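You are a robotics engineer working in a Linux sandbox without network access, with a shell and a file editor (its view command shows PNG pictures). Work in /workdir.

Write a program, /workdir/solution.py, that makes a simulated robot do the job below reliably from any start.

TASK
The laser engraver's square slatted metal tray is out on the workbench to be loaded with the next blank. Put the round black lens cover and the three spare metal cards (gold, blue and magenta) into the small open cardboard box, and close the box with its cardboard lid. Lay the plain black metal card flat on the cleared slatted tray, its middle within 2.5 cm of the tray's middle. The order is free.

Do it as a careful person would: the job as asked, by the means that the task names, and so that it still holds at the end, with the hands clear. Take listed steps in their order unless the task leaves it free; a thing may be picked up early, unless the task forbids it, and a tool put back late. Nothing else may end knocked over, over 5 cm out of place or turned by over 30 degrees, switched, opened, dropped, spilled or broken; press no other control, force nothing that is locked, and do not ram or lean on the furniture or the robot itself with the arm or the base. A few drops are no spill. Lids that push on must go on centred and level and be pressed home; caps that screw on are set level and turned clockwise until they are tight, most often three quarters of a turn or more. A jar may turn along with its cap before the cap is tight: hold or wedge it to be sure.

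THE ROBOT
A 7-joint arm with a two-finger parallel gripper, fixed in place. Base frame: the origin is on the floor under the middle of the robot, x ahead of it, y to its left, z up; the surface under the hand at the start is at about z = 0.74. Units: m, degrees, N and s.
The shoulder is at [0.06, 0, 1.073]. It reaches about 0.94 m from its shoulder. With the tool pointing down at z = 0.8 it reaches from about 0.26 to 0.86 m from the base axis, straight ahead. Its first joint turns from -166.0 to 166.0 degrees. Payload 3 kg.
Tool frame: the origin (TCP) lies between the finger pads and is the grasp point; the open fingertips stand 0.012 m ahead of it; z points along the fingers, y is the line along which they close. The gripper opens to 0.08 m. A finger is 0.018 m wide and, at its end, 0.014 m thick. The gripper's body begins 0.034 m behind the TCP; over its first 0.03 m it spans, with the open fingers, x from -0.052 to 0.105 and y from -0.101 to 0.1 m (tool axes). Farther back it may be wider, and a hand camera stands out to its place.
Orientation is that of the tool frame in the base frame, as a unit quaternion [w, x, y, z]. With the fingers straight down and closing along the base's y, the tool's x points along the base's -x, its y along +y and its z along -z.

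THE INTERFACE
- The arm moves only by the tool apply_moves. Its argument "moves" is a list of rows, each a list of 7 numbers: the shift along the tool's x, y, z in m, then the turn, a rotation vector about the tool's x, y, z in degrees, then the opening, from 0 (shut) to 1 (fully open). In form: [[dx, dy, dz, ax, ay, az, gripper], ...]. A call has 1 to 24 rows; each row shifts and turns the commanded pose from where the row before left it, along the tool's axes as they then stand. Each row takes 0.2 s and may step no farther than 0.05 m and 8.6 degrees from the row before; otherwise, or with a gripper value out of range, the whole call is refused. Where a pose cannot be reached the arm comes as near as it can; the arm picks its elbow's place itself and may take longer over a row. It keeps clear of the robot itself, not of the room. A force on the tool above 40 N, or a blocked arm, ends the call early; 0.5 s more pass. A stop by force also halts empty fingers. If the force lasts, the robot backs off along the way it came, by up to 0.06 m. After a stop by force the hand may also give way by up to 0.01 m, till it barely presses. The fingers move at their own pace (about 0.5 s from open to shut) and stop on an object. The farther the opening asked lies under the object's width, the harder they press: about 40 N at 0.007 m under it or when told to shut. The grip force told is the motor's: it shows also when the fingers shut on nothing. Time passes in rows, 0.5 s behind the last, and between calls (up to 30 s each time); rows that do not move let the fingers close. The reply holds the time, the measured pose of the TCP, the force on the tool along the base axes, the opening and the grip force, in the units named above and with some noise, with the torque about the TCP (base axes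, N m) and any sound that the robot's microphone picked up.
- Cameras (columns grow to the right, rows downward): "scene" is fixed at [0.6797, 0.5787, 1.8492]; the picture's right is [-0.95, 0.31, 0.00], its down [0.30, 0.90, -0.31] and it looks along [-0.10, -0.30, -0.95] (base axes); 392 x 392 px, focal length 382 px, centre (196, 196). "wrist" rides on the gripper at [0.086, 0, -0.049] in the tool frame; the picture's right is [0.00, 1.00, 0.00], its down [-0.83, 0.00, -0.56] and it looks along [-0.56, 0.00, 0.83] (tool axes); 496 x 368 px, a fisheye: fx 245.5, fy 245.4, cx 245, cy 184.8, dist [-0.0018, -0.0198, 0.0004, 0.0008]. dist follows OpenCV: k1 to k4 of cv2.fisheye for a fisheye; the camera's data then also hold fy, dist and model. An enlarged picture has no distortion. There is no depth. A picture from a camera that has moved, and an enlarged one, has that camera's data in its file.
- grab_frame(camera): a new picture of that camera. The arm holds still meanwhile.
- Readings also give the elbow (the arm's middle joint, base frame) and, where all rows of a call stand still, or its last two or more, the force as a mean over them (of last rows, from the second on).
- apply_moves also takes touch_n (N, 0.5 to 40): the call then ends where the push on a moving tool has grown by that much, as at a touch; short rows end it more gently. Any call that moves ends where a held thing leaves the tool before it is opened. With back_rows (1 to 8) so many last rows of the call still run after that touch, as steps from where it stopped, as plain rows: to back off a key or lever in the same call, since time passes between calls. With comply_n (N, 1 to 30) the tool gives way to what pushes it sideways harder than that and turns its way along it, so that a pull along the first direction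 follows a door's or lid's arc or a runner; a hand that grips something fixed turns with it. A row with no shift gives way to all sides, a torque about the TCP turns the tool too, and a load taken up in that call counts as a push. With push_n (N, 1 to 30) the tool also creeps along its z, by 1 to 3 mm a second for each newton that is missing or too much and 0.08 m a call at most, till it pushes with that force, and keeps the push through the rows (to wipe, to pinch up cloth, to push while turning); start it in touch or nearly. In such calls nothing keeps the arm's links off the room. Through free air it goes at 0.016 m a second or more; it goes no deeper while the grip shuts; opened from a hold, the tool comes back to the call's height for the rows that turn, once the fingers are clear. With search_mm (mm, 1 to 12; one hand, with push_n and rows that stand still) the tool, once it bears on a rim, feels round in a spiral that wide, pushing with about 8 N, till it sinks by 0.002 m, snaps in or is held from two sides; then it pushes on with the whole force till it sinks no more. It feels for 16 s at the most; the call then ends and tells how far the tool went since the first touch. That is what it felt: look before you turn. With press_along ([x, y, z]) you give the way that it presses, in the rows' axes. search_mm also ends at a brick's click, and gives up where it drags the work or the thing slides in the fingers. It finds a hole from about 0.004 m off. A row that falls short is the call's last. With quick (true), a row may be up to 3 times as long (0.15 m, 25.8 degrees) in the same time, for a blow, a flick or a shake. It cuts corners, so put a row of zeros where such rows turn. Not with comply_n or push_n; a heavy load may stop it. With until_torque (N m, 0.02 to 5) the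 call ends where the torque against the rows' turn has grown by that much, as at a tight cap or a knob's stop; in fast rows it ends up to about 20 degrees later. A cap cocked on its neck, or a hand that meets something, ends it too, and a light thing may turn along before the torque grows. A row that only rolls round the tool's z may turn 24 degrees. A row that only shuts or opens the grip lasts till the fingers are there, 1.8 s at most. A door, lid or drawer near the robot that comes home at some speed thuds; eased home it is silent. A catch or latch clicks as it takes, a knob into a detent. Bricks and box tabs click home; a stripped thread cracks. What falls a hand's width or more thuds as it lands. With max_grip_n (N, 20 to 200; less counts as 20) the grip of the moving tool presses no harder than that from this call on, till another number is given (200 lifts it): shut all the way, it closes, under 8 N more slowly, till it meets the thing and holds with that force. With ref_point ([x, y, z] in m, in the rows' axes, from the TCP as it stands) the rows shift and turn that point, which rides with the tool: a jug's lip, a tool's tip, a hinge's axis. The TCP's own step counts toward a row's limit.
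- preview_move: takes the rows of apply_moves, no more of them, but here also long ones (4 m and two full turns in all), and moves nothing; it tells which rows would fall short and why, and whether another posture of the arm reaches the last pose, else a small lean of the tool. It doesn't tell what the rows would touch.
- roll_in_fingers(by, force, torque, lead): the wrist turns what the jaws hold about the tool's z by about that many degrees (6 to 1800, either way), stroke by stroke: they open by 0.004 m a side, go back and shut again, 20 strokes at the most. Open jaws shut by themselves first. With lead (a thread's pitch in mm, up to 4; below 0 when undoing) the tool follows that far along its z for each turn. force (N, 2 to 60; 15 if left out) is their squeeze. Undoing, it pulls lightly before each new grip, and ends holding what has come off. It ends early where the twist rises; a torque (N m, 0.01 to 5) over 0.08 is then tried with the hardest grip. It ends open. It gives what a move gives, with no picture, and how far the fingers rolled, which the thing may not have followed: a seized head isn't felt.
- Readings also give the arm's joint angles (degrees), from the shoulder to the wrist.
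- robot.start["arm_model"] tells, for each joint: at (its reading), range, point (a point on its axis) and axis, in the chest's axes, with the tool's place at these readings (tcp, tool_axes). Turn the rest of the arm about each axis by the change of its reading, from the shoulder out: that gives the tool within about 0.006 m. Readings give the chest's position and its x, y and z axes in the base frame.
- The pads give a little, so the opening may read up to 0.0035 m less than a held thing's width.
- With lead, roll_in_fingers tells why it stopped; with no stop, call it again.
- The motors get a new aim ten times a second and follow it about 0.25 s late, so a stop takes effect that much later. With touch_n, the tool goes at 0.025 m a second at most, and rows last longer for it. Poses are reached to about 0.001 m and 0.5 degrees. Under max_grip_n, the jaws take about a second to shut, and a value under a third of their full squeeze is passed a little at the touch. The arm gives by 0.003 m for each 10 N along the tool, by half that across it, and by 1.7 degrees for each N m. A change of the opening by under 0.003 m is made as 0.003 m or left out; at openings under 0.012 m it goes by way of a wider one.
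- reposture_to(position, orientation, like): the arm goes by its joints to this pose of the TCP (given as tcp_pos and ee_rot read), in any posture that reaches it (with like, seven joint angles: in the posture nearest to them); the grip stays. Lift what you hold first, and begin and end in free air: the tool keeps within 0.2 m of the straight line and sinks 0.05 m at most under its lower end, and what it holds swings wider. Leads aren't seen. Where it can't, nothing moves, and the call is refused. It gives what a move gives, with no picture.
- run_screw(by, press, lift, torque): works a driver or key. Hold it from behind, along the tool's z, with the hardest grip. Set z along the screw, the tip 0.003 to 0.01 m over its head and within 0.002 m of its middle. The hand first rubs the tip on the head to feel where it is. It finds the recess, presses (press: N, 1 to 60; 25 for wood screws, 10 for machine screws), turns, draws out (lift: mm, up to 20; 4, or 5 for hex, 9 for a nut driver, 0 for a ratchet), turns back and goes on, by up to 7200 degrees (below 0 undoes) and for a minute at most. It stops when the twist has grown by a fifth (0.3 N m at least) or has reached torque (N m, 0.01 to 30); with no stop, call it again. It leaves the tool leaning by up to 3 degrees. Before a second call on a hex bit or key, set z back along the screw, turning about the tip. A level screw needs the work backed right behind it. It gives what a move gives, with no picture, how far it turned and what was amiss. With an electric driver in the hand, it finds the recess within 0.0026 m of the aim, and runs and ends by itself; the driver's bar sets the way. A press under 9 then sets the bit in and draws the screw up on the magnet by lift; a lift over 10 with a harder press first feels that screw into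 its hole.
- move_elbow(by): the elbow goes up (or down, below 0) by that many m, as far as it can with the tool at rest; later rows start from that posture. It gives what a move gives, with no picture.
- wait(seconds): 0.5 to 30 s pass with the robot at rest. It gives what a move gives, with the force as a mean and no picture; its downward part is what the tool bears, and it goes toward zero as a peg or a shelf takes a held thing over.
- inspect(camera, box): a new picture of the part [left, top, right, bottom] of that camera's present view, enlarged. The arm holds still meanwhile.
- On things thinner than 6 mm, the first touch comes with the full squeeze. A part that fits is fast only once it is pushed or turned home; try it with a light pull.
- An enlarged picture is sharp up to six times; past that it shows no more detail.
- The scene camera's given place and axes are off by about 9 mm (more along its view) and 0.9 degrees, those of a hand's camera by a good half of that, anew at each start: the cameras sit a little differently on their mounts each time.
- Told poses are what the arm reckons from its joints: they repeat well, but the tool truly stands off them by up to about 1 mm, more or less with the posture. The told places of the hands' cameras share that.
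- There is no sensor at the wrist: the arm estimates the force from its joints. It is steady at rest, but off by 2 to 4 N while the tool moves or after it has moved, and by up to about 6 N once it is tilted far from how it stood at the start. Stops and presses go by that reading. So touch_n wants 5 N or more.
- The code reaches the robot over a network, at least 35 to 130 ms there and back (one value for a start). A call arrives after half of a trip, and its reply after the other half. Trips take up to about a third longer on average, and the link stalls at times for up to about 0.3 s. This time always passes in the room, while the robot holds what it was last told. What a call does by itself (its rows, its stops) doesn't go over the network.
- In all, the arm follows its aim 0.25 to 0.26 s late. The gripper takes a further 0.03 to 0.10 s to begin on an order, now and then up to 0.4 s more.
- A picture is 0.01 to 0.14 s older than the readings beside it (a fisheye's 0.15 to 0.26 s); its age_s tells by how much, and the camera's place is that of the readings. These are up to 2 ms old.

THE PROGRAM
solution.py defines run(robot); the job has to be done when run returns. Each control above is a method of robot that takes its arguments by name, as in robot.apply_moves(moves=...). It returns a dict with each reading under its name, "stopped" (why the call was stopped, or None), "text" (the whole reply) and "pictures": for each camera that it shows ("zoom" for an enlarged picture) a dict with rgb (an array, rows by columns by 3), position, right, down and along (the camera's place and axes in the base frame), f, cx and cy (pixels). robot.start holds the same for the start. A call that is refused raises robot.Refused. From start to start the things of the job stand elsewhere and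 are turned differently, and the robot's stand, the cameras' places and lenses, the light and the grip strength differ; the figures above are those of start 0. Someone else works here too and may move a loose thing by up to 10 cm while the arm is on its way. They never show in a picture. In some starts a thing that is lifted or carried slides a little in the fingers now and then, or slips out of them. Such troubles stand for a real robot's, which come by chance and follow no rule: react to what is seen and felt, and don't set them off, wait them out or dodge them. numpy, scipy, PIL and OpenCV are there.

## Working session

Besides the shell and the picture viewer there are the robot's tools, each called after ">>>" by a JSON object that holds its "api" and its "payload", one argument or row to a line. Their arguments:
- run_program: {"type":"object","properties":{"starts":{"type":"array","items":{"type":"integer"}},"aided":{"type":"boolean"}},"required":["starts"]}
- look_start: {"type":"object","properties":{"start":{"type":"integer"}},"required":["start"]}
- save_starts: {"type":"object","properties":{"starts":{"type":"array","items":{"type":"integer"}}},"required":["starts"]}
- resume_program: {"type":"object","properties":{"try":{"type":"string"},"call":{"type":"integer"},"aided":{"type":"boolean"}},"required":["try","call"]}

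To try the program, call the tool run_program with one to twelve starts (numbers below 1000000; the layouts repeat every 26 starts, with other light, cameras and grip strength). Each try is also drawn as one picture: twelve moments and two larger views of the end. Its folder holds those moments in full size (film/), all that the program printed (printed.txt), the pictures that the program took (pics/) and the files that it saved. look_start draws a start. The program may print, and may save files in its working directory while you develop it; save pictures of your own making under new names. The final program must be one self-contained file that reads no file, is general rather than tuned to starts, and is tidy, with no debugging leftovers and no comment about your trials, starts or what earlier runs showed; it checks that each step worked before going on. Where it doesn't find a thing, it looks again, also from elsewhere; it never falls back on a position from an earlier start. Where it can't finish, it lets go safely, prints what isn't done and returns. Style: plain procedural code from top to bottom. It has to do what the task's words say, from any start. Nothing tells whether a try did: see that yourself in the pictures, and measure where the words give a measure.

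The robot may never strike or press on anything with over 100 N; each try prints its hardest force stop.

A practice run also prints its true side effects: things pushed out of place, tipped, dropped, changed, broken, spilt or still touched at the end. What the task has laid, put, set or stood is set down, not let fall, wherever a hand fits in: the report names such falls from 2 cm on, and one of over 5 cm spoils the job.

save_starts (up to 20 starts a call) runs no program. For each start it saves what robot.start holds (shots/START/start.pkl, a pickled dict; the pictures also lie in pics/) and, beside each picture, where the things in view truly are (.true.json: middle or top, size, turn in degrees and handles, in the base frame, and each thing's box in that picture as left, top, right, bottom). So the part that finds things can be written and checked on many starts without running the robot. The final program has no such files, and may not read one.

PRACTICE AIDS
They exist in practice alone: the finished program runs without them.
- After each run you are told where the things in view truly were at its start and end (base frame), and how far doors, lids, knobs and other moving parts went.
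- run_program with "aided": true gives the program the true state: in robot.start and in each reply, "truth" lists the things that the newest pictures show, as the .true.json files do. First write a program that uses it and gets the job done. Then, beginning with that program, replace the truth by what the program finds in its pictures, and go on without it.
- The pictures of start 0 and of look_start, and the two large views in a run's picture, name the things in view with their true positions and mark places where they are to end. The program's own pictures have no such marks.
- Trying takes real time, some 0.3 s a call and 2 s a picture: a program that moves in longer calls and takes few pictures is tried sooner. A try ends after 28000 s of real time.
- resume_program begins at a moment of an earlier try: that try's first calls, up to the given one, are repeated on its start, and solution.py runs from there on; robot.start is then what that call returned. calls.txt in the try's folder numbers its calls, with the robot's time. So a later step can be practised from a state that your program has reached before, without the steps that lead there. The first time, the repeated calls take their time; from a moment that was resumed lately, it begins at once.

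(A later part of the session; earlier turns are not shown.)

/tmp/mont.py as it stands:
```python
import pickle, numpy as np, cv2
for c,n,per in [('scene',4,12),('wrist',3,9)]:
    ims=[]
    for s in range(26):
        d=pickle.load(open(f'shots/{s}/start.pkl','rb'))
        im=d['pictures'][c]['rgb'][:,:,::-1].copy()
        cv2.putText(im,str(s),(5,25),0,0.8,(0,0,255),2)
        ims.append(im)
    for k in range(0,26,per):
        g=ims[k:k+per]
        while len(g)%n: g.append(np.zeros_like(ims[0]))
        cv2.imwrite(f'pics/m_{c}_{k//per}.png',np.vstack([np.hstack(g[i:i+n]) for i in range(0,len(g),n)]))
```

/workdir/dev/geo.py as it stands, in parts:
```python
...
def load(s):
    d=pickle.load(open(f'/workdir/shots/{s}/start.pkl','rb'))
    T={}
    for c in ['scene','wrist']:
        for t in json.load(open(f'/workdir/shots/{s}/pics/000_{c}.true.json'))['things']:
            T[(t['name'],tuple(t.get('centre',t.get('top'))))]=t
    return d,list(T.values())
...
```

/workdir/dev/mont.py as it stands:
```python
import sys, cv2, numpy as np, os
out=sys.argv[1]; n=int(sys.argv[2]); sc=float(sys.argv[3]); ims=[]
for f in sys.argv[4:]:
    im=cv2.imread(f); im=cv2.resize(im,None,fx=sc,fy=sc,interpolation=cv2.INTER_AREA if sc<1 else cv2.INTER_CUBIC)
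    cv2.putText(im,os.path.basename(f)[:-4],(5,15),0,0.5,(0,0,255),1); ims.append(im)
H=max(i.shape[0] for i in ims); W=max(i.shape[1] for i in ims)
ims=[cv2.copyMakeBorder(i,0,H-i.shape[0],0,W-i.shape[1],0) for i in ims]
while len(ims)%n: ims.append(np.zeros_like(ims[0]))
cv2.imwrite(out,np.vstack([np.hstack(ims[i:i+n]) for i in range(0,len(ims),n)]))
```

>>> {"api": "run_program", "payload": {
  "starts": [104,105,106,111,117,119,120,122,124,125,129],
  "aided": true
}}

```text
start 104: the program ran to its end; ended at 40 s after 33 calls; force stops 0; side effects: none; picture: runs/019_start104/film.png
truly, at the start (base frame, m): black lens cover middle [0.53, 0.25, 0.759], turned -90.0 degrees; small mailing box middle [0.808, 0.074, 0.757], turned -166.0 degrees; metal card middle [0.452, 0.706, 0.74], turned 173.0 degrees; metal card middle [0.569, 0.099, 0.74], turned -66.0 degrees; metal card middle [0.447, -0.142, 0.74], turned 75.0 degrees; mailing box lid middle [0.596, -0.115, 0.748], turned -64.0 degrees; metal card middle [0.565, 0.522, 0.74], turned -90.0 degrees; slatted laser bed top [0.53, 0.25, 0.755], turned -89.0 degrees; slatted aluminium tray middle [0.53, 0.25, 0.747], turned -90.0 degrees
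truly, at the end (base frame, m): black lens cover middle [0.53, 0.25, 0.759], turned -90.0 degrees; small mailing box middle [0.808, 0.074, 0.757], turned -166.0 degrees; metal card middle [0.452, 0.706, 0.74], turned 173.0 degrees; metal card middle [0.569, 0.099, 0.74], turned -66.0 degrees; metal card middle [0.447, -0.142, 0.74], turned 75.0 degrees; mailing box lid middle [0.596, -0.115, 0.748], turned -64.0 degrees; metal card middle [0.565, 0.522, 0.74], turned -90.0 degrees; slatted laser bed top [0.53, 0.25, 0.755], turned -89.0 degrees; plywood sheet middle [0.737, 0.813, 0.741], turned -90.0 degrees; black scratch paper middle [0.741, 0.818, 0.743], its own corners [[0.679, 0.88, 0.743], [0.679, 0.755, 0.743], [0.804, 0.755, 0.743], [0.804, 0.88, 0.743]], 100% lying open; engraved slate coaster middle [0.794, 0.664, 0.743], turned -79.0 degrees; bubble wrap sleeve middle [0.799, 0.666, 0.74], its own corners [[0.724, 0.722, 0.74], [0.738, 0.595, 0.74], [0.873, 0.61, 0.74], [0.86, 0.736, 0.74]], 100% lying open
truly, parts that move: amber laser shield slides from 0 (shut) to 165 (open) mm: 165 at the start, 165 to 165 on the way, 165 at the end

start 105: the program ran to its end; ended at 41 s after 33 calls; force stops 0; side effects: none; picture: runs/019_start105/film.png
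truly, at the start (base frame, m): black lens cover middle [0.375, 0.516, 0.759], turned -45.0 degrees; small mailing box middle [0.608, 0.509, 0.757], turned -45.0 degrees; metal card middle [0.12, 0.626, 0.74], turned 30.0 degrees; metal card middle [0.517, 0.301, 0.74], turned 62.0 degrees; metal card middle [0.672, 0.19, 0.74], turned 33.0 degrees; mailing box lid middle [0.73, 0.357, 0.748], turned -74.0 degrees; metal card middle [0.172, 0.767, 0.74], turned -45.0 degrees; slatted laser bed top [0.375, 0.516, 0.755], turned -44.0 degrees; slatted aluminium tray middle [0.375, 0.516, 0.747], turned -45.0 degrees; grey spacer middle [0.498, 0.687, 0.748], turned -45.0 degrees; grey spacer middle [0.539, 0.728, 0.748], turned -45.0 degrees
truly, at the end (base frame, m): black lens cover middle [0.375, 0.516, 0.759], turned -45.0 degrees; small mailing box middle [0.608, 0.509, 0.757], turned -45.0 degrees; metal card middle [0.12, 0.626, 0.74], turned 30.0 degrees; metal card middle [0.517, 0.301, 0.74], turned 62.0 degrees; metal card middle [0.672, 0.19, 0.74], turned 33.0 degrees; mailing box lid middle [0.73, 0.357, 0.748], turned -74.0 degrees; metal card middle [0.172, 0.767, 0.74], turned -45.0 degrees; slatted laser bed top [0.375, 0.516, 0.755], turned -44.0 degrees; engraved slate coaster middle [0.269, 0.995, 0.743], turned -34.0 degrees; bubble wrap sleeve middle [0.27, 1.0, 0.74], its own corners [[0.178, 0.987, 0.74], [0.277, 0.907, 0.74], [0.363, 1.014, 0.74], [0.264, 1.093, 0.74]], 100% lying open; plywood sheet middle [0.122, 1.061, 0.741], turned -45.0 degrees; black scratch paper middle [0.123, 1.067, 0.743], its own corners [[0.034, 1.067, 0.743], [0.123, 0.979, 0.743], [0.211, 1.067, 0.743], [0.123, 1.155, 0.743]], 100% lying open; slatted aluminium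 tray middle [0.375, 0.516, 0.747], turned -45.0 degrees; grey spacer middle [0.498, 0.687, 0.748], turned -45.0 degrees
truly, parts that move: amber laser shield slides from 0 (shut) to 165 (open) mm: 165 at the start, 165 to 165 on the way, 165 at the end

start 106: the program ran to its end; ended at 43 s after 33 calls; force stops 0; side effects: none; picture: runs/019_start106/film.png
truly, at the start (base frame, m): black lens cover middle [0.269, 0.552, 0.759], turned -45.0 degrees; small mailing box middle [0.631, 0.52, 0.757], turned 48.0 degrees; metal card middle [0.004, 0.843, 0.74], turned -122.0 degrees; metal card middle [0.311, 0.403, 0.74], turned -127.0 degrees; metal card middle [0.455, 0.368, 0.74], turned -10.0 degrees; mailing box lid middle [0.556, 0.241, 0.748], turned -72.0 degrees; metal card middle [0.303, 0.688, 0.74], turned -45.0 degrees; slatted laser bed top [0.269, 0.552, 0.755], turned -44.0 degrees; slatted aluminium tray middle [0.269, 0.552, 0.747], turned -45.0 degrees; grey spacer middle [0.392, 0.722, 0.748], turned -45.0 degrees
truly, at the end (base frame, m): black lens cover middle [0.269, 0.552, 0.759], turned -45.0 degrees; small mailing box middle [0.631, 0.52, 0.757], turned 48.0 degrees; metal card middle [0.004, 0.843, 0.74], turned -122.0 degrees; metal card middle [0.311, 0.403, 0.74], turned -127.0 degrees; metal card middle [0.455, 0.368, 0.74], turned -10.0 degrees; mailing box lid middle [0.556, 0.241, 0.748], turned -72.0 degrees; metal card middle [0.303, 0.688, 0.74], turned -45.0 degrees; slatted laser bed top [0.269, 0.552, 0.755], turned -44.0 degrees; slatted aluminium tray middle [0.269, 0.552, 0.747], turned -45.0 degrees; engraved slate coaster middle [0.163, 1.031, 0.743], turned -34.0 degrees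; bubble wrap sleeve middle [0.164, 1.036, 0.74], its own corners [[0.072, 1.022, 0.74], [0.171, 0.943, 0.74], [0.257, 1.049, 0.74], [0.158, 1.129, 0.74]], 100% lying open; plywood sheet middle [0.016, 1.096, 0.741], turned -45.0 degrees; black scratch paper middle [0.017, 1.102, 0.743], its own corners [[-0.072, 1.102, 0.743], [0.017, 1.014, 0.743], [0.105, 1.102, 0.743], [0.017, 1.191, 0.743]], 100% lying open; grey spacer middle [0.392, 0.722, 0.748], turned -45.0 degrees
truly, parts that move: amber laser shield slides from 0 (shut) to 165 (open) mm: 165 at the start, 165 to 165 on the way, 165 at the end

start 111: the program ran to its end; ended at 37 s after 33 calls; force stops 0; side effects: none; picture: runs/019_start111/film.png
truly, at the start (base frame, m): black lens cover middle [0.587, -0.304, 0.759], turned -135.0 degrees; small mailing box middle [0.576, -0.579, 0.757], turned -67.0 degrees; metal card middle [0.929, -0.017, 0.74], turned 112.0 degrees; metal card middle [0.426, -0.412, 0.74], turned -167.0 degrees; metal card middle [0.252, -0.614, 0.74], turned 170.0 degrees; mailing box lid middle [0.385, -0.704, 0.748], turned -113.0 degrees; metal card middle [0.807, -0.19, 0.74], turned -135.0 degrees; slatted laser bed top [0.587, -0.304, 0.755], turned -134.0 degrees; slatted aluminium tray middle [0.587, -0.304, 0.747], turned -135.0 degrees
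truly, at the end (base frame, m): black lens cover middle [0.587, -0.304, 0.759], turned -135.0 degrees; small mailing box middle [0.576, -0.579, 0.757], turned -67.0 degrees; metal card middle [0.929, -0.017, 0.74], turned 112.0 degrees; metal card middle [0.426, -0.412, 0.74], turned -167.0 degrees; metal card middle [0.252, -0.614, 0.74], turned 170.0 degrees; mailing box lid middle [0.385, -0.704, 0.748], turned -113.0 degrees; metal card middle [0.807, -0.19, 0.74], turned -135.0 degrees; slatted laser bed top [0.587, -0.304, 0.755], turned -134.0 degrees; engraved slate coaster middle [1.066, -0.198, 0.743], turned -124.0 degrees; bubble wrap sleeve middle [1.071, -0.2, 0.74], its own corners [[1.058, -0.107, 0.74], [0.978, -0.207, 0.74], [1.084, -0.292, 0.74], [1.164, -0.193, 0.74]], 100% lying open; plywood sheet middle [1.131, -0.051, 0.741], turned -135.0 degrees; black scratch paper middle [1.138, -0.052, 0.743], its own corners [[1.138, 0.036, 0.743], [1.049, -0.052, 0.743], [1.138, -0.14, 0.743], [1.226, -0.052, 0.743]], 100% lying open; slatted aluminium tray middle [0.587, -0.304, 0.747], turned -135.0 degrees
truly, parts that move: amber laser shield slides from 0 (shut) to 165 (open) mm: 165 at the start, 165 to 165 on the way, 165 at the end

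start 117: the program ran to its end; ended at 40 s after 33 calls; force stops 0; side effects: none; picture: runs/019_start117/film.png
truly, at the start (base frame, m): black lens cover middle [0.339, 0.552, 0.759], turned -45.0 degrees; small mailing box middle [0.649, 0.525, 0.757], turned 101.0 degrees; metal card middle [0.275, 0.74, 0.74], turned -177.0 degrees; metal card middle [0.402, 0.351, 0.74], turned -123.0 degrees; metal card middle [0.708, 0.349, 0.74], turned -145.0 degrees; mailing box lid middle [0.621, 0.246, 0.748], turned 44.0 degrees; metal card middle [0.193, 0.603, 0.74], turned -45.0 degrees; slatted laser bed top [0.339, 0.552, 0.755], turned -44.0 degrees
truly, at the end (base frame, m): black lens cover middle [0.339, 0.552, 0.759], turned -45.0 degrees; small mailing box middle [0.649, 0.525, 0.757], turned 101.0 degrees; metal card middle [0.275, 0.74, 0.74], turned -177.0 degrees; metal card middle [0.402, 0.351, 0.74], turned -123.0 degrees; metal card middle [0.708, 0.349, 0.74], turned -145.0 degrees; mailing box lid middle [0.621, 0.246, 0.748], turned 44.0 degrees; metal card middle [0.193, 0.603, 0.74], turned -45.0 degrees; slatted laser bed top [0.339, 0.552, 0.755], turned -44.0 degrees; slatted aluminium tray middle [0.339, 0.552, 0.747], turned -45.0 degrees; grey spacer middle [0.462, 0.722, 0.748], turned -45.0 degrees; grey spacer middle [0.504, 0.764, 0.748], turned -45.0 degrees; engraved slate coaster middle [0.233, 1.031, 0.743], turned -34.0 degrees; bubble wrap sleeve middle [0.235, 1.036, 0.74], its own corners [[0.143, 1.022, 0.74], [0.242, 0.943, 0.74], [0.327, 1.049, 0.74], [0.228, 1.129, 0.74]], 100% lying open
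truly, parts that move: amber laser shield slides from 0 (shut) to 165 (open) mm: 165 at the start, 165 to 165 on the way, 165 at the end

start 119: the program ran to its end; ended at 39 s after 33 calls; force stops 0; side effects: none; picture: runs/019_start119/film.png
truly, at the start (base frame, m): black lens cover middle [0.269, 0.481, 0.759], turned -45.0 degrees; small mailing box middle [0.541, 0.452, 0.757], turned -128.0 degrees; metal card middle [0.118, 0.815, 0.74], turned -95.0 degrees; metal card middle [0.32, 0.308, 0.74], turned -136.0 degrees; metal card middle [0.476, 0.25, 0.74], turned 146.0 degrees; mailing box lid middle [0.661, 0.256, 0.748], turned -62.0 degrees; metal card middle [0.098, 0.525, 0.74], turned -45.0 degrees; slatted laser bed top [0.269, 0.481, 0.755], turned -44.0 degrees; slatted aluminium tray middle [0.269, 0.481, 0.747], turned -45.0 degrees
truly, at the end (base frame, m): black lens cover middle [0.269, 0.481, 0.759], turned -45.0 degrees; small mailing box middle [0.541, 0.452, 0.757], turned -128.0 degrees; metal card middle [0.118, 0.815, 0.74], turned -95.0 degrees; metal card middle [0.32, 0.308, 0.74], turned -136.0 degrees; metal card middle [0.476, 0.25, 0.74], turned 146.0 degrees; mailing box lid middle [0.661, 0.256, 0.748], turned -62.0 degrees; metal card middle [0.098, 0.525, 0.74], turned -45.0 degrees; slatted laser bed top [0.269, 0.481, 0.755], turned -44.0 degrees; engraved slate coaster middle [0.162, 0.96, 0.743], turned -34.0 degrees; bubble wrap sleeve middle [0.164, 0.965, 0.74], its own corners [[0.072, 0.951, 0.74], [0.171, 0.872, 0.74], [0.256, 0.978, 0.74], [0.157, 1.058, 0.74]], 100% lying open; grey spacer middle [0.391, 0.651, 0.748], turned -45.0 degrees; slatted aluminium tray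 middle [0.269, 0.481, 0.747], turned -45.0 degrees; plywood sheet middle [0.016, 1.025, 0.741], turned -45.0 degrees; black scratch paper middle [0.016, 1.032, 0.743], its own corners [[-0.072, 1.032, 0.743], [0.016, 0.943, 0.743], [0.105, 1.032, 0.743], [0.016, 1.12, 0.743]], 100% lying open; grey spacer middle [0.433, 0.693, 0.748], turned -45.0 degrees; engraved acrylic plaque middle [0.14, 1.09, 0.741], turned -45.0 degrees
truly, parts that move: amber laser shield slides from 0 (shut) to 165 (open) mm: 165 at the start, 165 to 165 on the way, 165 at the end

start 120: the program ran to its end; ended at 38 s after 33 calls; force stops 0; side effects: none; picture: runs/019_start120/film.png
truly, at the start (base frame, m): black lens cover middle [0.375, 0.587, 0.759], turned -45.0 degrees; small mailing box middle [0.679, 0.58, 0.757], turned -68.0 degrees; metal card middle [0.131, 0.706, 0.74], turned 25.0 degrees; metal card middle [0.475, 0.385, 0.74], turned 121.0 degrees; metal card middle [0.569, 0.335, 0.74], turned -40.0 degrees; mailing box lid middle [0.742, 0.389, 0.748], turned -45.0 degrees; metal card middle [0.295, 0.83, 0.74], turned -45.0 degrees; slatted laser bed top [0.375, 0.587, 0.755], turned -44.0 degrees
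truly, at the end (base frame, m): black lens cover middle [0.375, 0.587, 0.759], turned -45.0 degrees; small mailing box middle [0.679, 0.58, 0.757], turned -68.0 degrees; metal card middle [0.131, 0.706, 0.74], turned 25.0 degrees; metal card middle [0.475, 0.385, 0.74], turned 121.0 degrees; metal card middle [0.569, 0.335, 0.74], turned -40.0 degrees; mailing box lid middle [0.742, 0.389, 0.748], turned -45.0 degrees; metal card middle [0.295, 0.83, 0.74], turned -45.0 degrees; slatted laser bed top [0.375, 0.587, 0.755], turned -44.0 degrees; slatted aluminium tray middle [0.375, 0.587, 0.747], turned -45.0 degrees; grey spacer middle [0.497, 0.758, 0.748], turned -45.0 degrees
truly, parts that move: amber laser shield slides from 0 (shut) to 165 (open) mm: 165 at the start, 165 to 165 on the way, 165 at the end

start 122: the program ran to its end; ended at 37 s after 33 calls; force stops 0; side effects: none; picture: runs/019_start122/film.png
truly, at the start (base frame, m): black lens cover middle [0.304, 0.516, 0.759], turned -45.0 degrees; small mailing box middle [0.641, 0.561, 0.757], turned 114.0 degrees; metal card middle [0.234, 0.757, 0.74], turned 19.0 degrees; metal card middle [0.545, 0.407, 0.74], turned -44.0 degrees; metal card middle [0.419, 0.456, 0.74], turned -151.0 degrees; mailing box lid middle [0.67, 0.245, 0.748], turned -128.0 degrees; metal card middle [0.066, 0.654, 0.74], turned -45.0 degrees; slatted laser bed top [0.304, 0.516, 0.755], turned -44.0 degrees; slatted aluminium tray middle [0.304, 0.516, 0.747], turned -45.0 degrees; grey spacer middle [0.427, 0.687, 0.748], turned -45.0 degrees
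truly, at the end (base frame, m): black lens cover middle [0.304, 0.516, 0.759], turned -45.0 degrees; small mailing box middle [0.641, 0.561, 0.757], turned 114.0 degrees; metal card middle [0.234, 0.757, 0.74], turned 19.0 degrees; metal card middle [0.545, 0.407, 0.74], turned -44.0 degrees; metal card middle [0.419, 0.456, 0.74], turned -151.0 degrees; mailing box lid middle [0.67, 0.245, 0.748], turned -128.0 degrees; metal card middle [0.066, 0.654, 0.74], turned -45.0 degrees; slatted laser bed top [0.304, 0.516, 0.755], turned -44.0 degrees; slatted aluminium tray middle [0.304, 0.516, 0.747], turned -45.0 degrees
truly, parts that move: amber laser shield slides from 0 (shut) to 165 (open) mm: 165 at the start, 165 to 165 on the way, 165 at the end

start 124: the program ran to its end; ended at 38 s after 33 calls; force stops 0; side effects: none; picture: runs/019_start124/film.png
truly, at the start (base frame, m): black lens cover middle [0.304, 0.587, 0.759], turned -45.0 degrees; small mailing box middle [0.664, 0.555, 0.757], turned -140.0 degrees; metal card middle [0.238, 0.702, 0.74], turned 70.0 degrees; metal card middle [0.424, 0.423, 0.74], turned -141.0 degrees; metal card middle [0.467, 0.354, 0.74], turned -45.0 degrees; mailing box lid middle [0.612, 0.341, 0.748], turned -40.0 degrees; metal card middle [0.306, 0.76, 0.74], turned -45.0 degrees; slatted laser bed top [0.304, 0.587, 0.755], turned -44.0 degrees; slatted aluminium tray middle [0.304, 0.587, 0.747], turned -45.0 degrees
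truly, at the end (base frame, m): black lens cover middle [0.304, 0.587, 0.759], turned -45.0 degrees; small mailing box middle [0.664, 0.555, 0.757], turned -140.0 degrees; metal card middle [0.238, 0.702, 0.74], turned 70.0 degrees; metal card middle [0.424, 0.423, 0.74], turned -141.0 degrees; metal card middle [0.467, 0.354, 0.74], turned -45.0 degrees; mailing box lid middle [0.612, 0.341, 0.748], turned -40.0 degrees; metal card middle [0.306, 0.76, 0.74], turned -45.0 degrees; slatted laser bed top [0.304, 0.587, 0.755], turned -44.0 degrees; slatted aluminium tray middle [0.304, 0.587, 0.747], turned -45.0 degrees; grey spacer middle [0.427, 0.758, 0.748], turned -45.0 degrees; grey spacer middle [0.468, 0.799, 0.748], turned -45.0 degrees
truly, parts that move: amber laser shield slides from 0 (shut) to 165 (open) mm: 165 at the start, 165 to 165 on the way, 165 at the end

start 125: the program ran to its end; ended at 38 s after 33 calls; force stops 0; side effects: none; picture: runs/019_start125/film.png
truly, at the start (base frame, m): black lens cover middle [0.339, 0.339, 0.759], turned -45.0 degrees; small mailing box middle [0.646, 0.346, 0.757], turned 157.0 degrees; metal card middle [0.152, 0.716, 0.74], turned 169.0 degrees; metal card middle [0.439, 0.192, 0.74], turned -16.0 degrees; metal card middle [0.502, 0.106, 0.74], turned -45.0 degrees; mailing box lid middle [0.629, 0.055, 0.748], turned -163.0 degrees; metal card middle [0.157, 0.382, 0.74], turned -45.0 degrees; slatted laser bed top [0.339, 0.339, 0.755], turned -44.0 degrees; slatted aluminium tray middle [0.339, 0.339, 0.747], turned -45.0 degrees
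truly, at the end (base frame, m): black lens cover middle [0.339, 0.339, 0.759], turned -45.0 degrees; small mailing box middle [0.646, 0.346, 0.757], turned 157.0 degrees; metal card middle [0.152, 0.716, 0.74], turned 169.0 degrees; metal card middle [0.439, 0.192, 0.74], turned -16.0 degrees; metal card middle [0.502, 0.106, 0.74], turned -45.0 degrees; mailing box lid middle [0.629, 0.055, 0.748], turned -163.0 degrees; metal card middle [0.157, 0.382, 0.74], turned -45.0 degrees; slatted laser bed top [0.339, 0.339, 0.755], turned -44.0 degrees; engraved slate coaster middle [0.233, 0.819, 0.743], turned -34.0 degrees; bubble wrap sleeve middle [0.235, 0.823, 0.74], its own corners [[0.143, 0.81, 0.74], [0.242, 0.73, 0.74], [0.327, 0.837, 0.74], [0.228, 0.917, 0.74]], 100% lying open; plywood sheet middle [0.087, 0.884, 0.741], turned -45.0 degrees; black scratch paper middle [0.087, 0.89, 0.743], its own corners [[-0.001, 0.89, 0.743], [0.087, 0.802, 0.743], [0.176, 0.89, 0.743], [0.087, 0.979, 0.743]], 100% lying open; engraved acrylic plaque middle [0.211, 0.948, 0.741], turned -45.0 degrees; engraved round coaster middle [0.283, 0.955, 0.742], turned -45.0 degrees; grey spacer middle [0.462, 0.51, 0.748], turned -45.0 degrees; slatted aluminium tray middle [0.339, 0.339, 0.747], turned -45.0 degrees
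truly, parts that move: amber laser shield slides from 0 (shut) to 165 (open) mm: 165 at the start, 165 to 165 on the way, 165 at the end

start 129: the program ran to its end; ended at 34 s after 33 calls; force stops 0; side effects: none; picture: runs/019_start129/film.png
truly, at the start (base frame, m): black lens cover middle [0.339, 0.552, 0.759], turned -45.0 degrees; small mailing box middle [0.639, 0.525, 0.757], turned 133.0 degrees; metal card middle [0.329, 0.728, 0.74], turned 174.0 degrees; metal card middle [0.419, 0.361, 0.74], turned -52.0 degrees; metal card middle [0.467, 0.446, 0.74], turned -149.0 degrees; mailing box lid middle [0.624, 0.211, 0.748], turned 124.0 degrees; metal card middle [0.168, 0.587, 0.74], turned -45.0 degrees; slatted laser bed top [0.339, 0.552, 0.755], turned -44.0 degrees; slatted aluminium tray middle [0.339, 0.552, 0.747], turned -45.0 degrees
truly, at the end (base frame, m): black lens cover middle [0.339, 0.552, 0.759], turned -45.0 degrees; small mailing box middle [0.639, 0.525, 0.757], turned 133.0 degrees; metal card middle [0.329, 0.728, 0.74], turned 174.0 degrees; metal card middle [0.419, 0.361, 0.74], turned -52.0 degrees; metal card middle [0.467, 0.446, 0.74], turned -149.0 degrees; mailing box lid middle [0.624, 0.211, 0.748], turned 124.0 degrees; metal card middle [0.168, 0.587, 0.74], turned -45.0 degrees; slatted laser bed top [0.339, 0.552, 0.755], turned -44.0 degrees; slatted aluminium tray middle [0.339, 0.552, 0.747], turned -45.0 degrees; grey spacer middle [0.462, 0.722, 0.748], turned -45.0 degrees
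```

```bash
cd /workdir; python3 dev/mont.py /tmp/a.png 5 0.55 $(ls runs/018_start109/pics/*wrist.png | tail -n +2); cat dev/geo.py dev/col.py | head -50
```

```text
import pickle, json, numpy as np, cv2
def load(s):
    d=pickle.load(open(f'/workdir/shots/{s}/start.pkl','rb'))
    T={}
    for c in ['scene','wrist']:
        for t in json.load(open(f'/workdir/shots/{s}/pics/000_{c}.true.json'))['things']:
            T[(t['name'],tuple(t.get('centre',t.get('top'))))]=t
    return d,list(T.values())
def project(c,P):
    v=np.asarray(P,float)-c['position']
    x,y,z=v@c['right'],v@c['down'],v@c['along']
    if c.get('model')=='fisheye':
        r=np.hypot(x,y)+1e-12; th=np.arctan2(r,z); k=c['dist']
        s=th*(1+k[0]*th**2+k[1]*th**4+k[2]*th**6+k[3]*th**8)/r
        return np.stack([c['cx']+c['f']*x*s,c['cy']+c['fy']*y*s],-1)
    return np.stack([c['cx']+c['f']*x/z,c['cy']+c['f']*y/z],-1)
if __name__=='__main__':
    ims=[]; out={}
    for s in range(26):
        d,T=load(s)
        a=np.radians([t for t in T if t['name']=='black lens cover'][0]['yaw']+90)
        ex=np.array([np.cos(a),np.sin(a),0]); ey=np.array([-np.sin(a),np.cos(a),0])
        X,Y=np.meshgrid(np.arange(1.25,0.1,-.004),np.arange(.85,-.55,-.004),indexing='ij')
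        P=X[...,None]*ex+Y[...,None]*ey+[0,0,.74]
        uv=project(d['pictures']['scene'],P).astype(np.float32)
        im=cv2.remap(d['pictures']['scene']['rgb'],uv[...,0]-.5,uv[...,1]-.5,cv2.INTER_LINEAR)
        g=im.min(2).astype(float); br=g>0.7*np.percentile(g,85)
        j=(Y[0]<0.25)&(Y[0]>-.2); fr=np.median([X[np.nonzero(br[:,k])[0].max(),0] for k in np.nonzero(j)[0] if br[:,k].any()])
        i=(X[:,0]>fr+.03)&(X[:,0]<fr+.4); ri=np.median([Y[0,np.nonzero(br[k])[0].max()] for k in np.nonzero(i)[0] if br[k].any()])
        f=lambda n:[(round(float(np.dot(t['centre'],ex)),3),round(float(np.dot(t['centre'],ey)),3),round((t['yaw']-np.degrees(a)+45)%90-45)) for t in T if t['name']==n]
        print(s,round(np.degrees(a)),'front %.2f right %.2f'%(fr,ri),'lid',*f('mailing box lid'),'box',*f('small mailing box'),'tray',*f('black lens cover'))
        im=im[:,:,::-1].copy(); cv2.putText(im,str(s),(5,25),0,0.8,(0,0,255),2); ims.append(im)
    ims=ims[:20]
    cv2.imwrite('/workdir/pics/a.png',np.vstack([np.hstack(ims[i:i+5]) for i in range(0,20,5)]))
from geo import *
import collections
def white(rgb):
    p=rgb[::3,::3].reshape(-1,3).astype(np.float32); lo=p.min(1)
    p=p[lo>0.7*p.max(1)]; lo=p.min(1); top=np.percentile(lo,92)
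    return np.median(p[lo>0.85*top],0)
st=collections.defaultdict(list)
for s in range(26):
    d,T=load(s)
    for cn in ['scene','wrist']:
        c=d['pictures'][cn]; w=white(c['rgb']); im=c['rgb']/w; st[cn,'white'].append([*w])
        hsv=cv2.cvtColor(im.astype(np.float32),cv2.COLOR_RGB2HSV)
        for t in T:
            if 'size' not in t or 'centre' not in t: continue
            P=np.array(t['centre']); P[2]=t['foot_top_z'][0 if 'small' in t['name'] else 1]
            u,v=project(c,P).astype(int)
```

View /tmp/a.png

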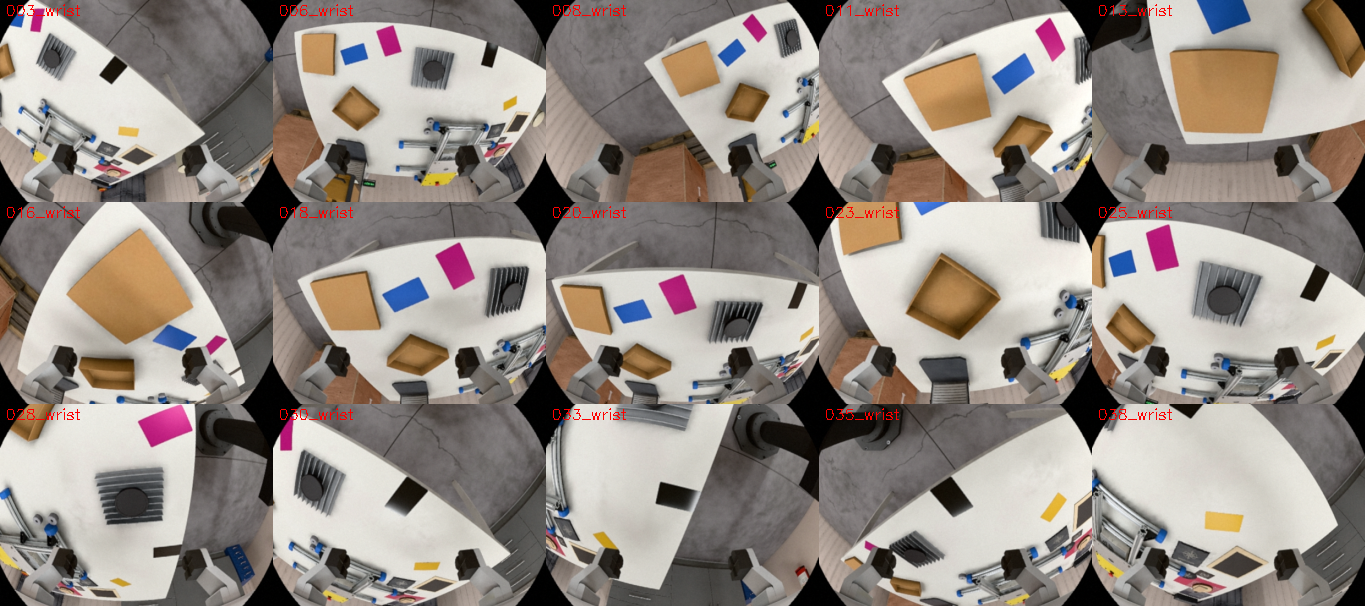

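```bash
cd /workdir; mkdir -p src; cat > src/a_head.py <<'EOF'
"""Pack the lens cover and three cards into the box, close it, and lay the black card on the tray."""
import itertools

import cv2
import numpy as np
from scipy.optimize import least_squares
from scipy.spatial.transform import Rotation

UP = np.array([0.0, 0.0, 1.0])
SHOULDER = np.array([0.06, 0.0, 0.0])
BENCH = 0.74
TIP = 0.0124          # from the TCP to the fingertips
REACH = 0.78          # from the shoulder, with the tool pointing down
CARDS = ('magenta card', 'blue card', 'gold card', 'black card')
SIZE = {'cover': (0.067, 0.067, 0.008), 'tray': (0.126, 0.126, 0.015), 'box': (0.135, 0.135, 0.035),
        'lid': (0.143, 0.143, 0.016), **{card: (0.086, 0.054, 0.001) for card in CARDS}}
RIM = BENCH + SIZE['box'][2]
HUES = {'magenta card': (305, 340), 'blue card': (200, 235), 'gold card': (38, 60), 'box': (20, 40), 'lid': (20, 40)}

# robot, reply: the robot and its last reply; aim, width: what it was last told; mount: correction of the hand camera;
# seen: the last known (place, yaw) of each thing; edge: inward normal and offset of the bench's front edge.
S = {}


class Trouble(Exception):
    """A step did not work."""


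# ---------------------------------------------------------------- geometry

def heading(yaw):
    return np.array([np.cos(np.radians(yaw)), np.sin(np.radians(yaw)), 0.0])


def turned(axis, degrees):
    return Rotation.from_rotvec(np.radians(degrees) * np.asarray(axis)).as_matrix()


def flat(p):
    return np.array([p[0], p[1], 0.0])


def bearing(p):
    return np.degrees(np.arctan2(p[1] - SHOULDER[1], p[0] - SHOULDER[0]))


def radius(p):
    return np.linalg.norm(flat(p) - SHOULDER)


def distance(p, q):
    return np.linalg.norm(flat(p) - flat(q))


def nearest(yaw, wanted, period):
    """The angle, of yaw plus whole periods, that lies nearest to the wanted one."""
    return wanted + (yaw - wanted + period / 2) % period - period / 2


def pointing_down(yaw, lean=0.0):
    """Fingers down, closing across the yaw, camera behind; lean swings the fingertips ahead."""
    return turned(UP, yaw) @ turned((0, 1, 0), -lean) @ np.diag([-1.0, 1.0, -1.0])


EOF
cat > src/b_vision.py <<'EOF'
# ---------------------------------------------------------------- pictures

def project(view, points):
    """Pixel places (column, row) of points given in the base frame."""
    origin, axes = view['position'], view['axes']
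    if view['fisheye']:
        origin = origin + axes @ S['mount'][:3]
        axes = axes @ Rotation.from_rotvec(S['mount'][3:]).as_matrix()
    x, y, z = np.moveaxis((points - origin) @ axes, -1, 0)
    if view['fisheye']:
        off_axis = np.hypot(x, y) + 1e-12
        angle = np.minimum(np.arctan2(off_axis, z), 1.5)
        scale = angle * np.polyval([*view['dist'][::-1], 1.0], angle ** 2) / off_axis
    else:
        scale = 1 / np.maximum(z, 1e-3)
    return np.stack([view['cx'] - 0.5 + view['f'] * x * scale,
                     view['cy'] - 0.5 + view.get('fy', view['f']) * y * scale], -1)


def make_view(picture):
    """A picture with its colours taken relative to the bench's white, and a mask of what shows the room."""
    view = dict(picture, position=np.array(picture['position'], float), fisheye=picture.get('model') == 'fisheye',
                axes=np.array([picture['right'], picture['down'], picture['along']], float).T)
    rgb = picture['rgb'].astype(np.float32)
    rows, columns = np.indices(rgb.shape[:2])
    view['valid'] = np.ones(rgb.shape[:2], np.float32)
    if view['fisheye']:
        fingertips = view['cy'] + 0.285 * view['f']
        view['valid'][(np.hypot(columns - view['cx'], rows - view['cy']) > 0.96 * view['f']) | (rows > fingertips)] = 0
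    pale = rgb[(view['valid'] > 0) & (rgb.min(2) >= 0.65 * rgb.max(2))]
    level = pale.min(1)
    white = np.median(pale[level >= 0.85 * np.percentile(level, 92)], 0) + 1
    view['rgb'] = rgb / white.astype(np.float32)
    return view


def sample(image, pixels, interpolation=cv2.INTER_LINEAR):
    return cv2.remap(image, pixels.astype(np.float32), None, interpolation)


def ramp(value, low, high):
    return np.clip((value - low) / (high - low), 0, 1).astype(np.float32)


def top_view(view, centre, span, height, cell):
    """The picture laid onto a level plane: colours, validity and the base-frame place of each cell."""
    steps = cell * np.arange(-round(span / cell), round(span / cell) + 1)
    x, y = np.meshgrid(centre[0] + steps, centre[1] + steps)
    places = np.dstack([x, y, np.full_like(x, height)])
    pixels = project(view, places)
    return sample(view['rgb'], pixels), sample(view['valid'], pixels, cv2.INTER_NEAREST), places


EOF
cat > dev/data.py <<'EOF'
import pickle,glob,numpy as np,cv2,sys,json
sys.path.insert(0,'/workdir/dev')
import geo
def lib(*names):
    src=''.join(open(f).read() for f in sorted(glob.glob('/workdir/src/*.py')))
    G={}; exec(compile(src,'sol','exec'),G); G['S'].update(mount=np.zeros(6),seen={}); return G
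def things(s):
    d,T=geo.load(s%26)
    g=lambda n:[t for t in T if t['name']==n]
    cov=g('black lens cover')[0]; ta=cov['yaw']+90; ey=np.array([-np.sin(np.radians(ta)),np.cos(np.radians(ta)),0])
    out={'cover':cov,'tray':cov,'box':g('small mailing box')[0],'lid':g('mailing box lid')[0]}
    c=d['pictures']['scene']
    for t in g('metal card'):
        u,v=geo.project(c,np.array(t['centre'])).astype(int); 
        if np.dot(t['centre'],ey)>np.dot(cov['centre'],ey): k='black card' if abs((t['yaw']-cov['yaw']+90)%180-90)<1.5 else 'gold card'
        else: k=None
        if k is None:
            best=None
            for c in d['pictures'].values():
                u,v=geo.project(c,np.array(t['centre'])).astype(int)
                p=c['rgb'][max(v-5,0):v+6,max(u-5,0):u+6].reshape(-1,3).astype(float)
                if len(p):
                    q=p[np.argmax(np.ptp(p,axis=1))]
                    if best is None or np.ptp(q)>np.ptp(best): best=q
            k='blue card' if best[2]>best[0] else 'magenta card'
        out[k]=t
    return {k:(np.array(t['centre'])*[1,1,0],t['yaw']+90) for k,t in out.items()},ta
def sets():
    for f in sorted(glob.glob('/workdir/runs/01[89]_start*/data.pkl')):
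        s=int(f.split('start')[1].split('/')[0]); yield s,pickle.load(open(f,'rb')),*things(s)
def tile(ims,n,name='/tmp/a.png'):
    ims=[np.clip(i*(220 if i.dtype!=np.uint8 else 1),0,255).astype(np.uint8) for i in ims]
    ims=[cv2.cvtColor(i,cv2.COLOR_GRAY2RGB) if i.ndim==2 else i for i in ims]
    ims+=[np.zeros_like(ims[0])]*(-len(ims)%n)
    cv2.imwrite(name,np.vstack([np.hstack(ims[i:i+n]) for i in range(0,len(ims),n)])[:,:,::-1])
EOF
python3 - <<'EOF'
import sys; sys.path.insert(0,'dev')
from data import *
G=lib(); ims=[]
for s,D,T,ta in sets():
    row=[]
    for k,h,tags in (('black card',.74,('scene','sweep','card')),('cover',.757,('scene','sweep','cover'))):
        n=0; r=[]
        for d in D:
            if d['tag'] in tags:
                v=G['make_view'](d['cam']); c=T[k][0]
                if d['tag']=='card' and np.linalg.norm(np.array(d['tcp'][:2])-c[:2])>.13: continue
                im,ok,_=G['top_view'](v,c,.09,h,.0022)
                if ok.mean()>.8: r.append(im*(.3+.7*ok[...,None]))
        N=8 if h==.74 else 7
        row+=(r+[r[0]*0]*N)[:N]
    ims+=row
tile(ims,15)
EOF
```

```text
(no output)
```

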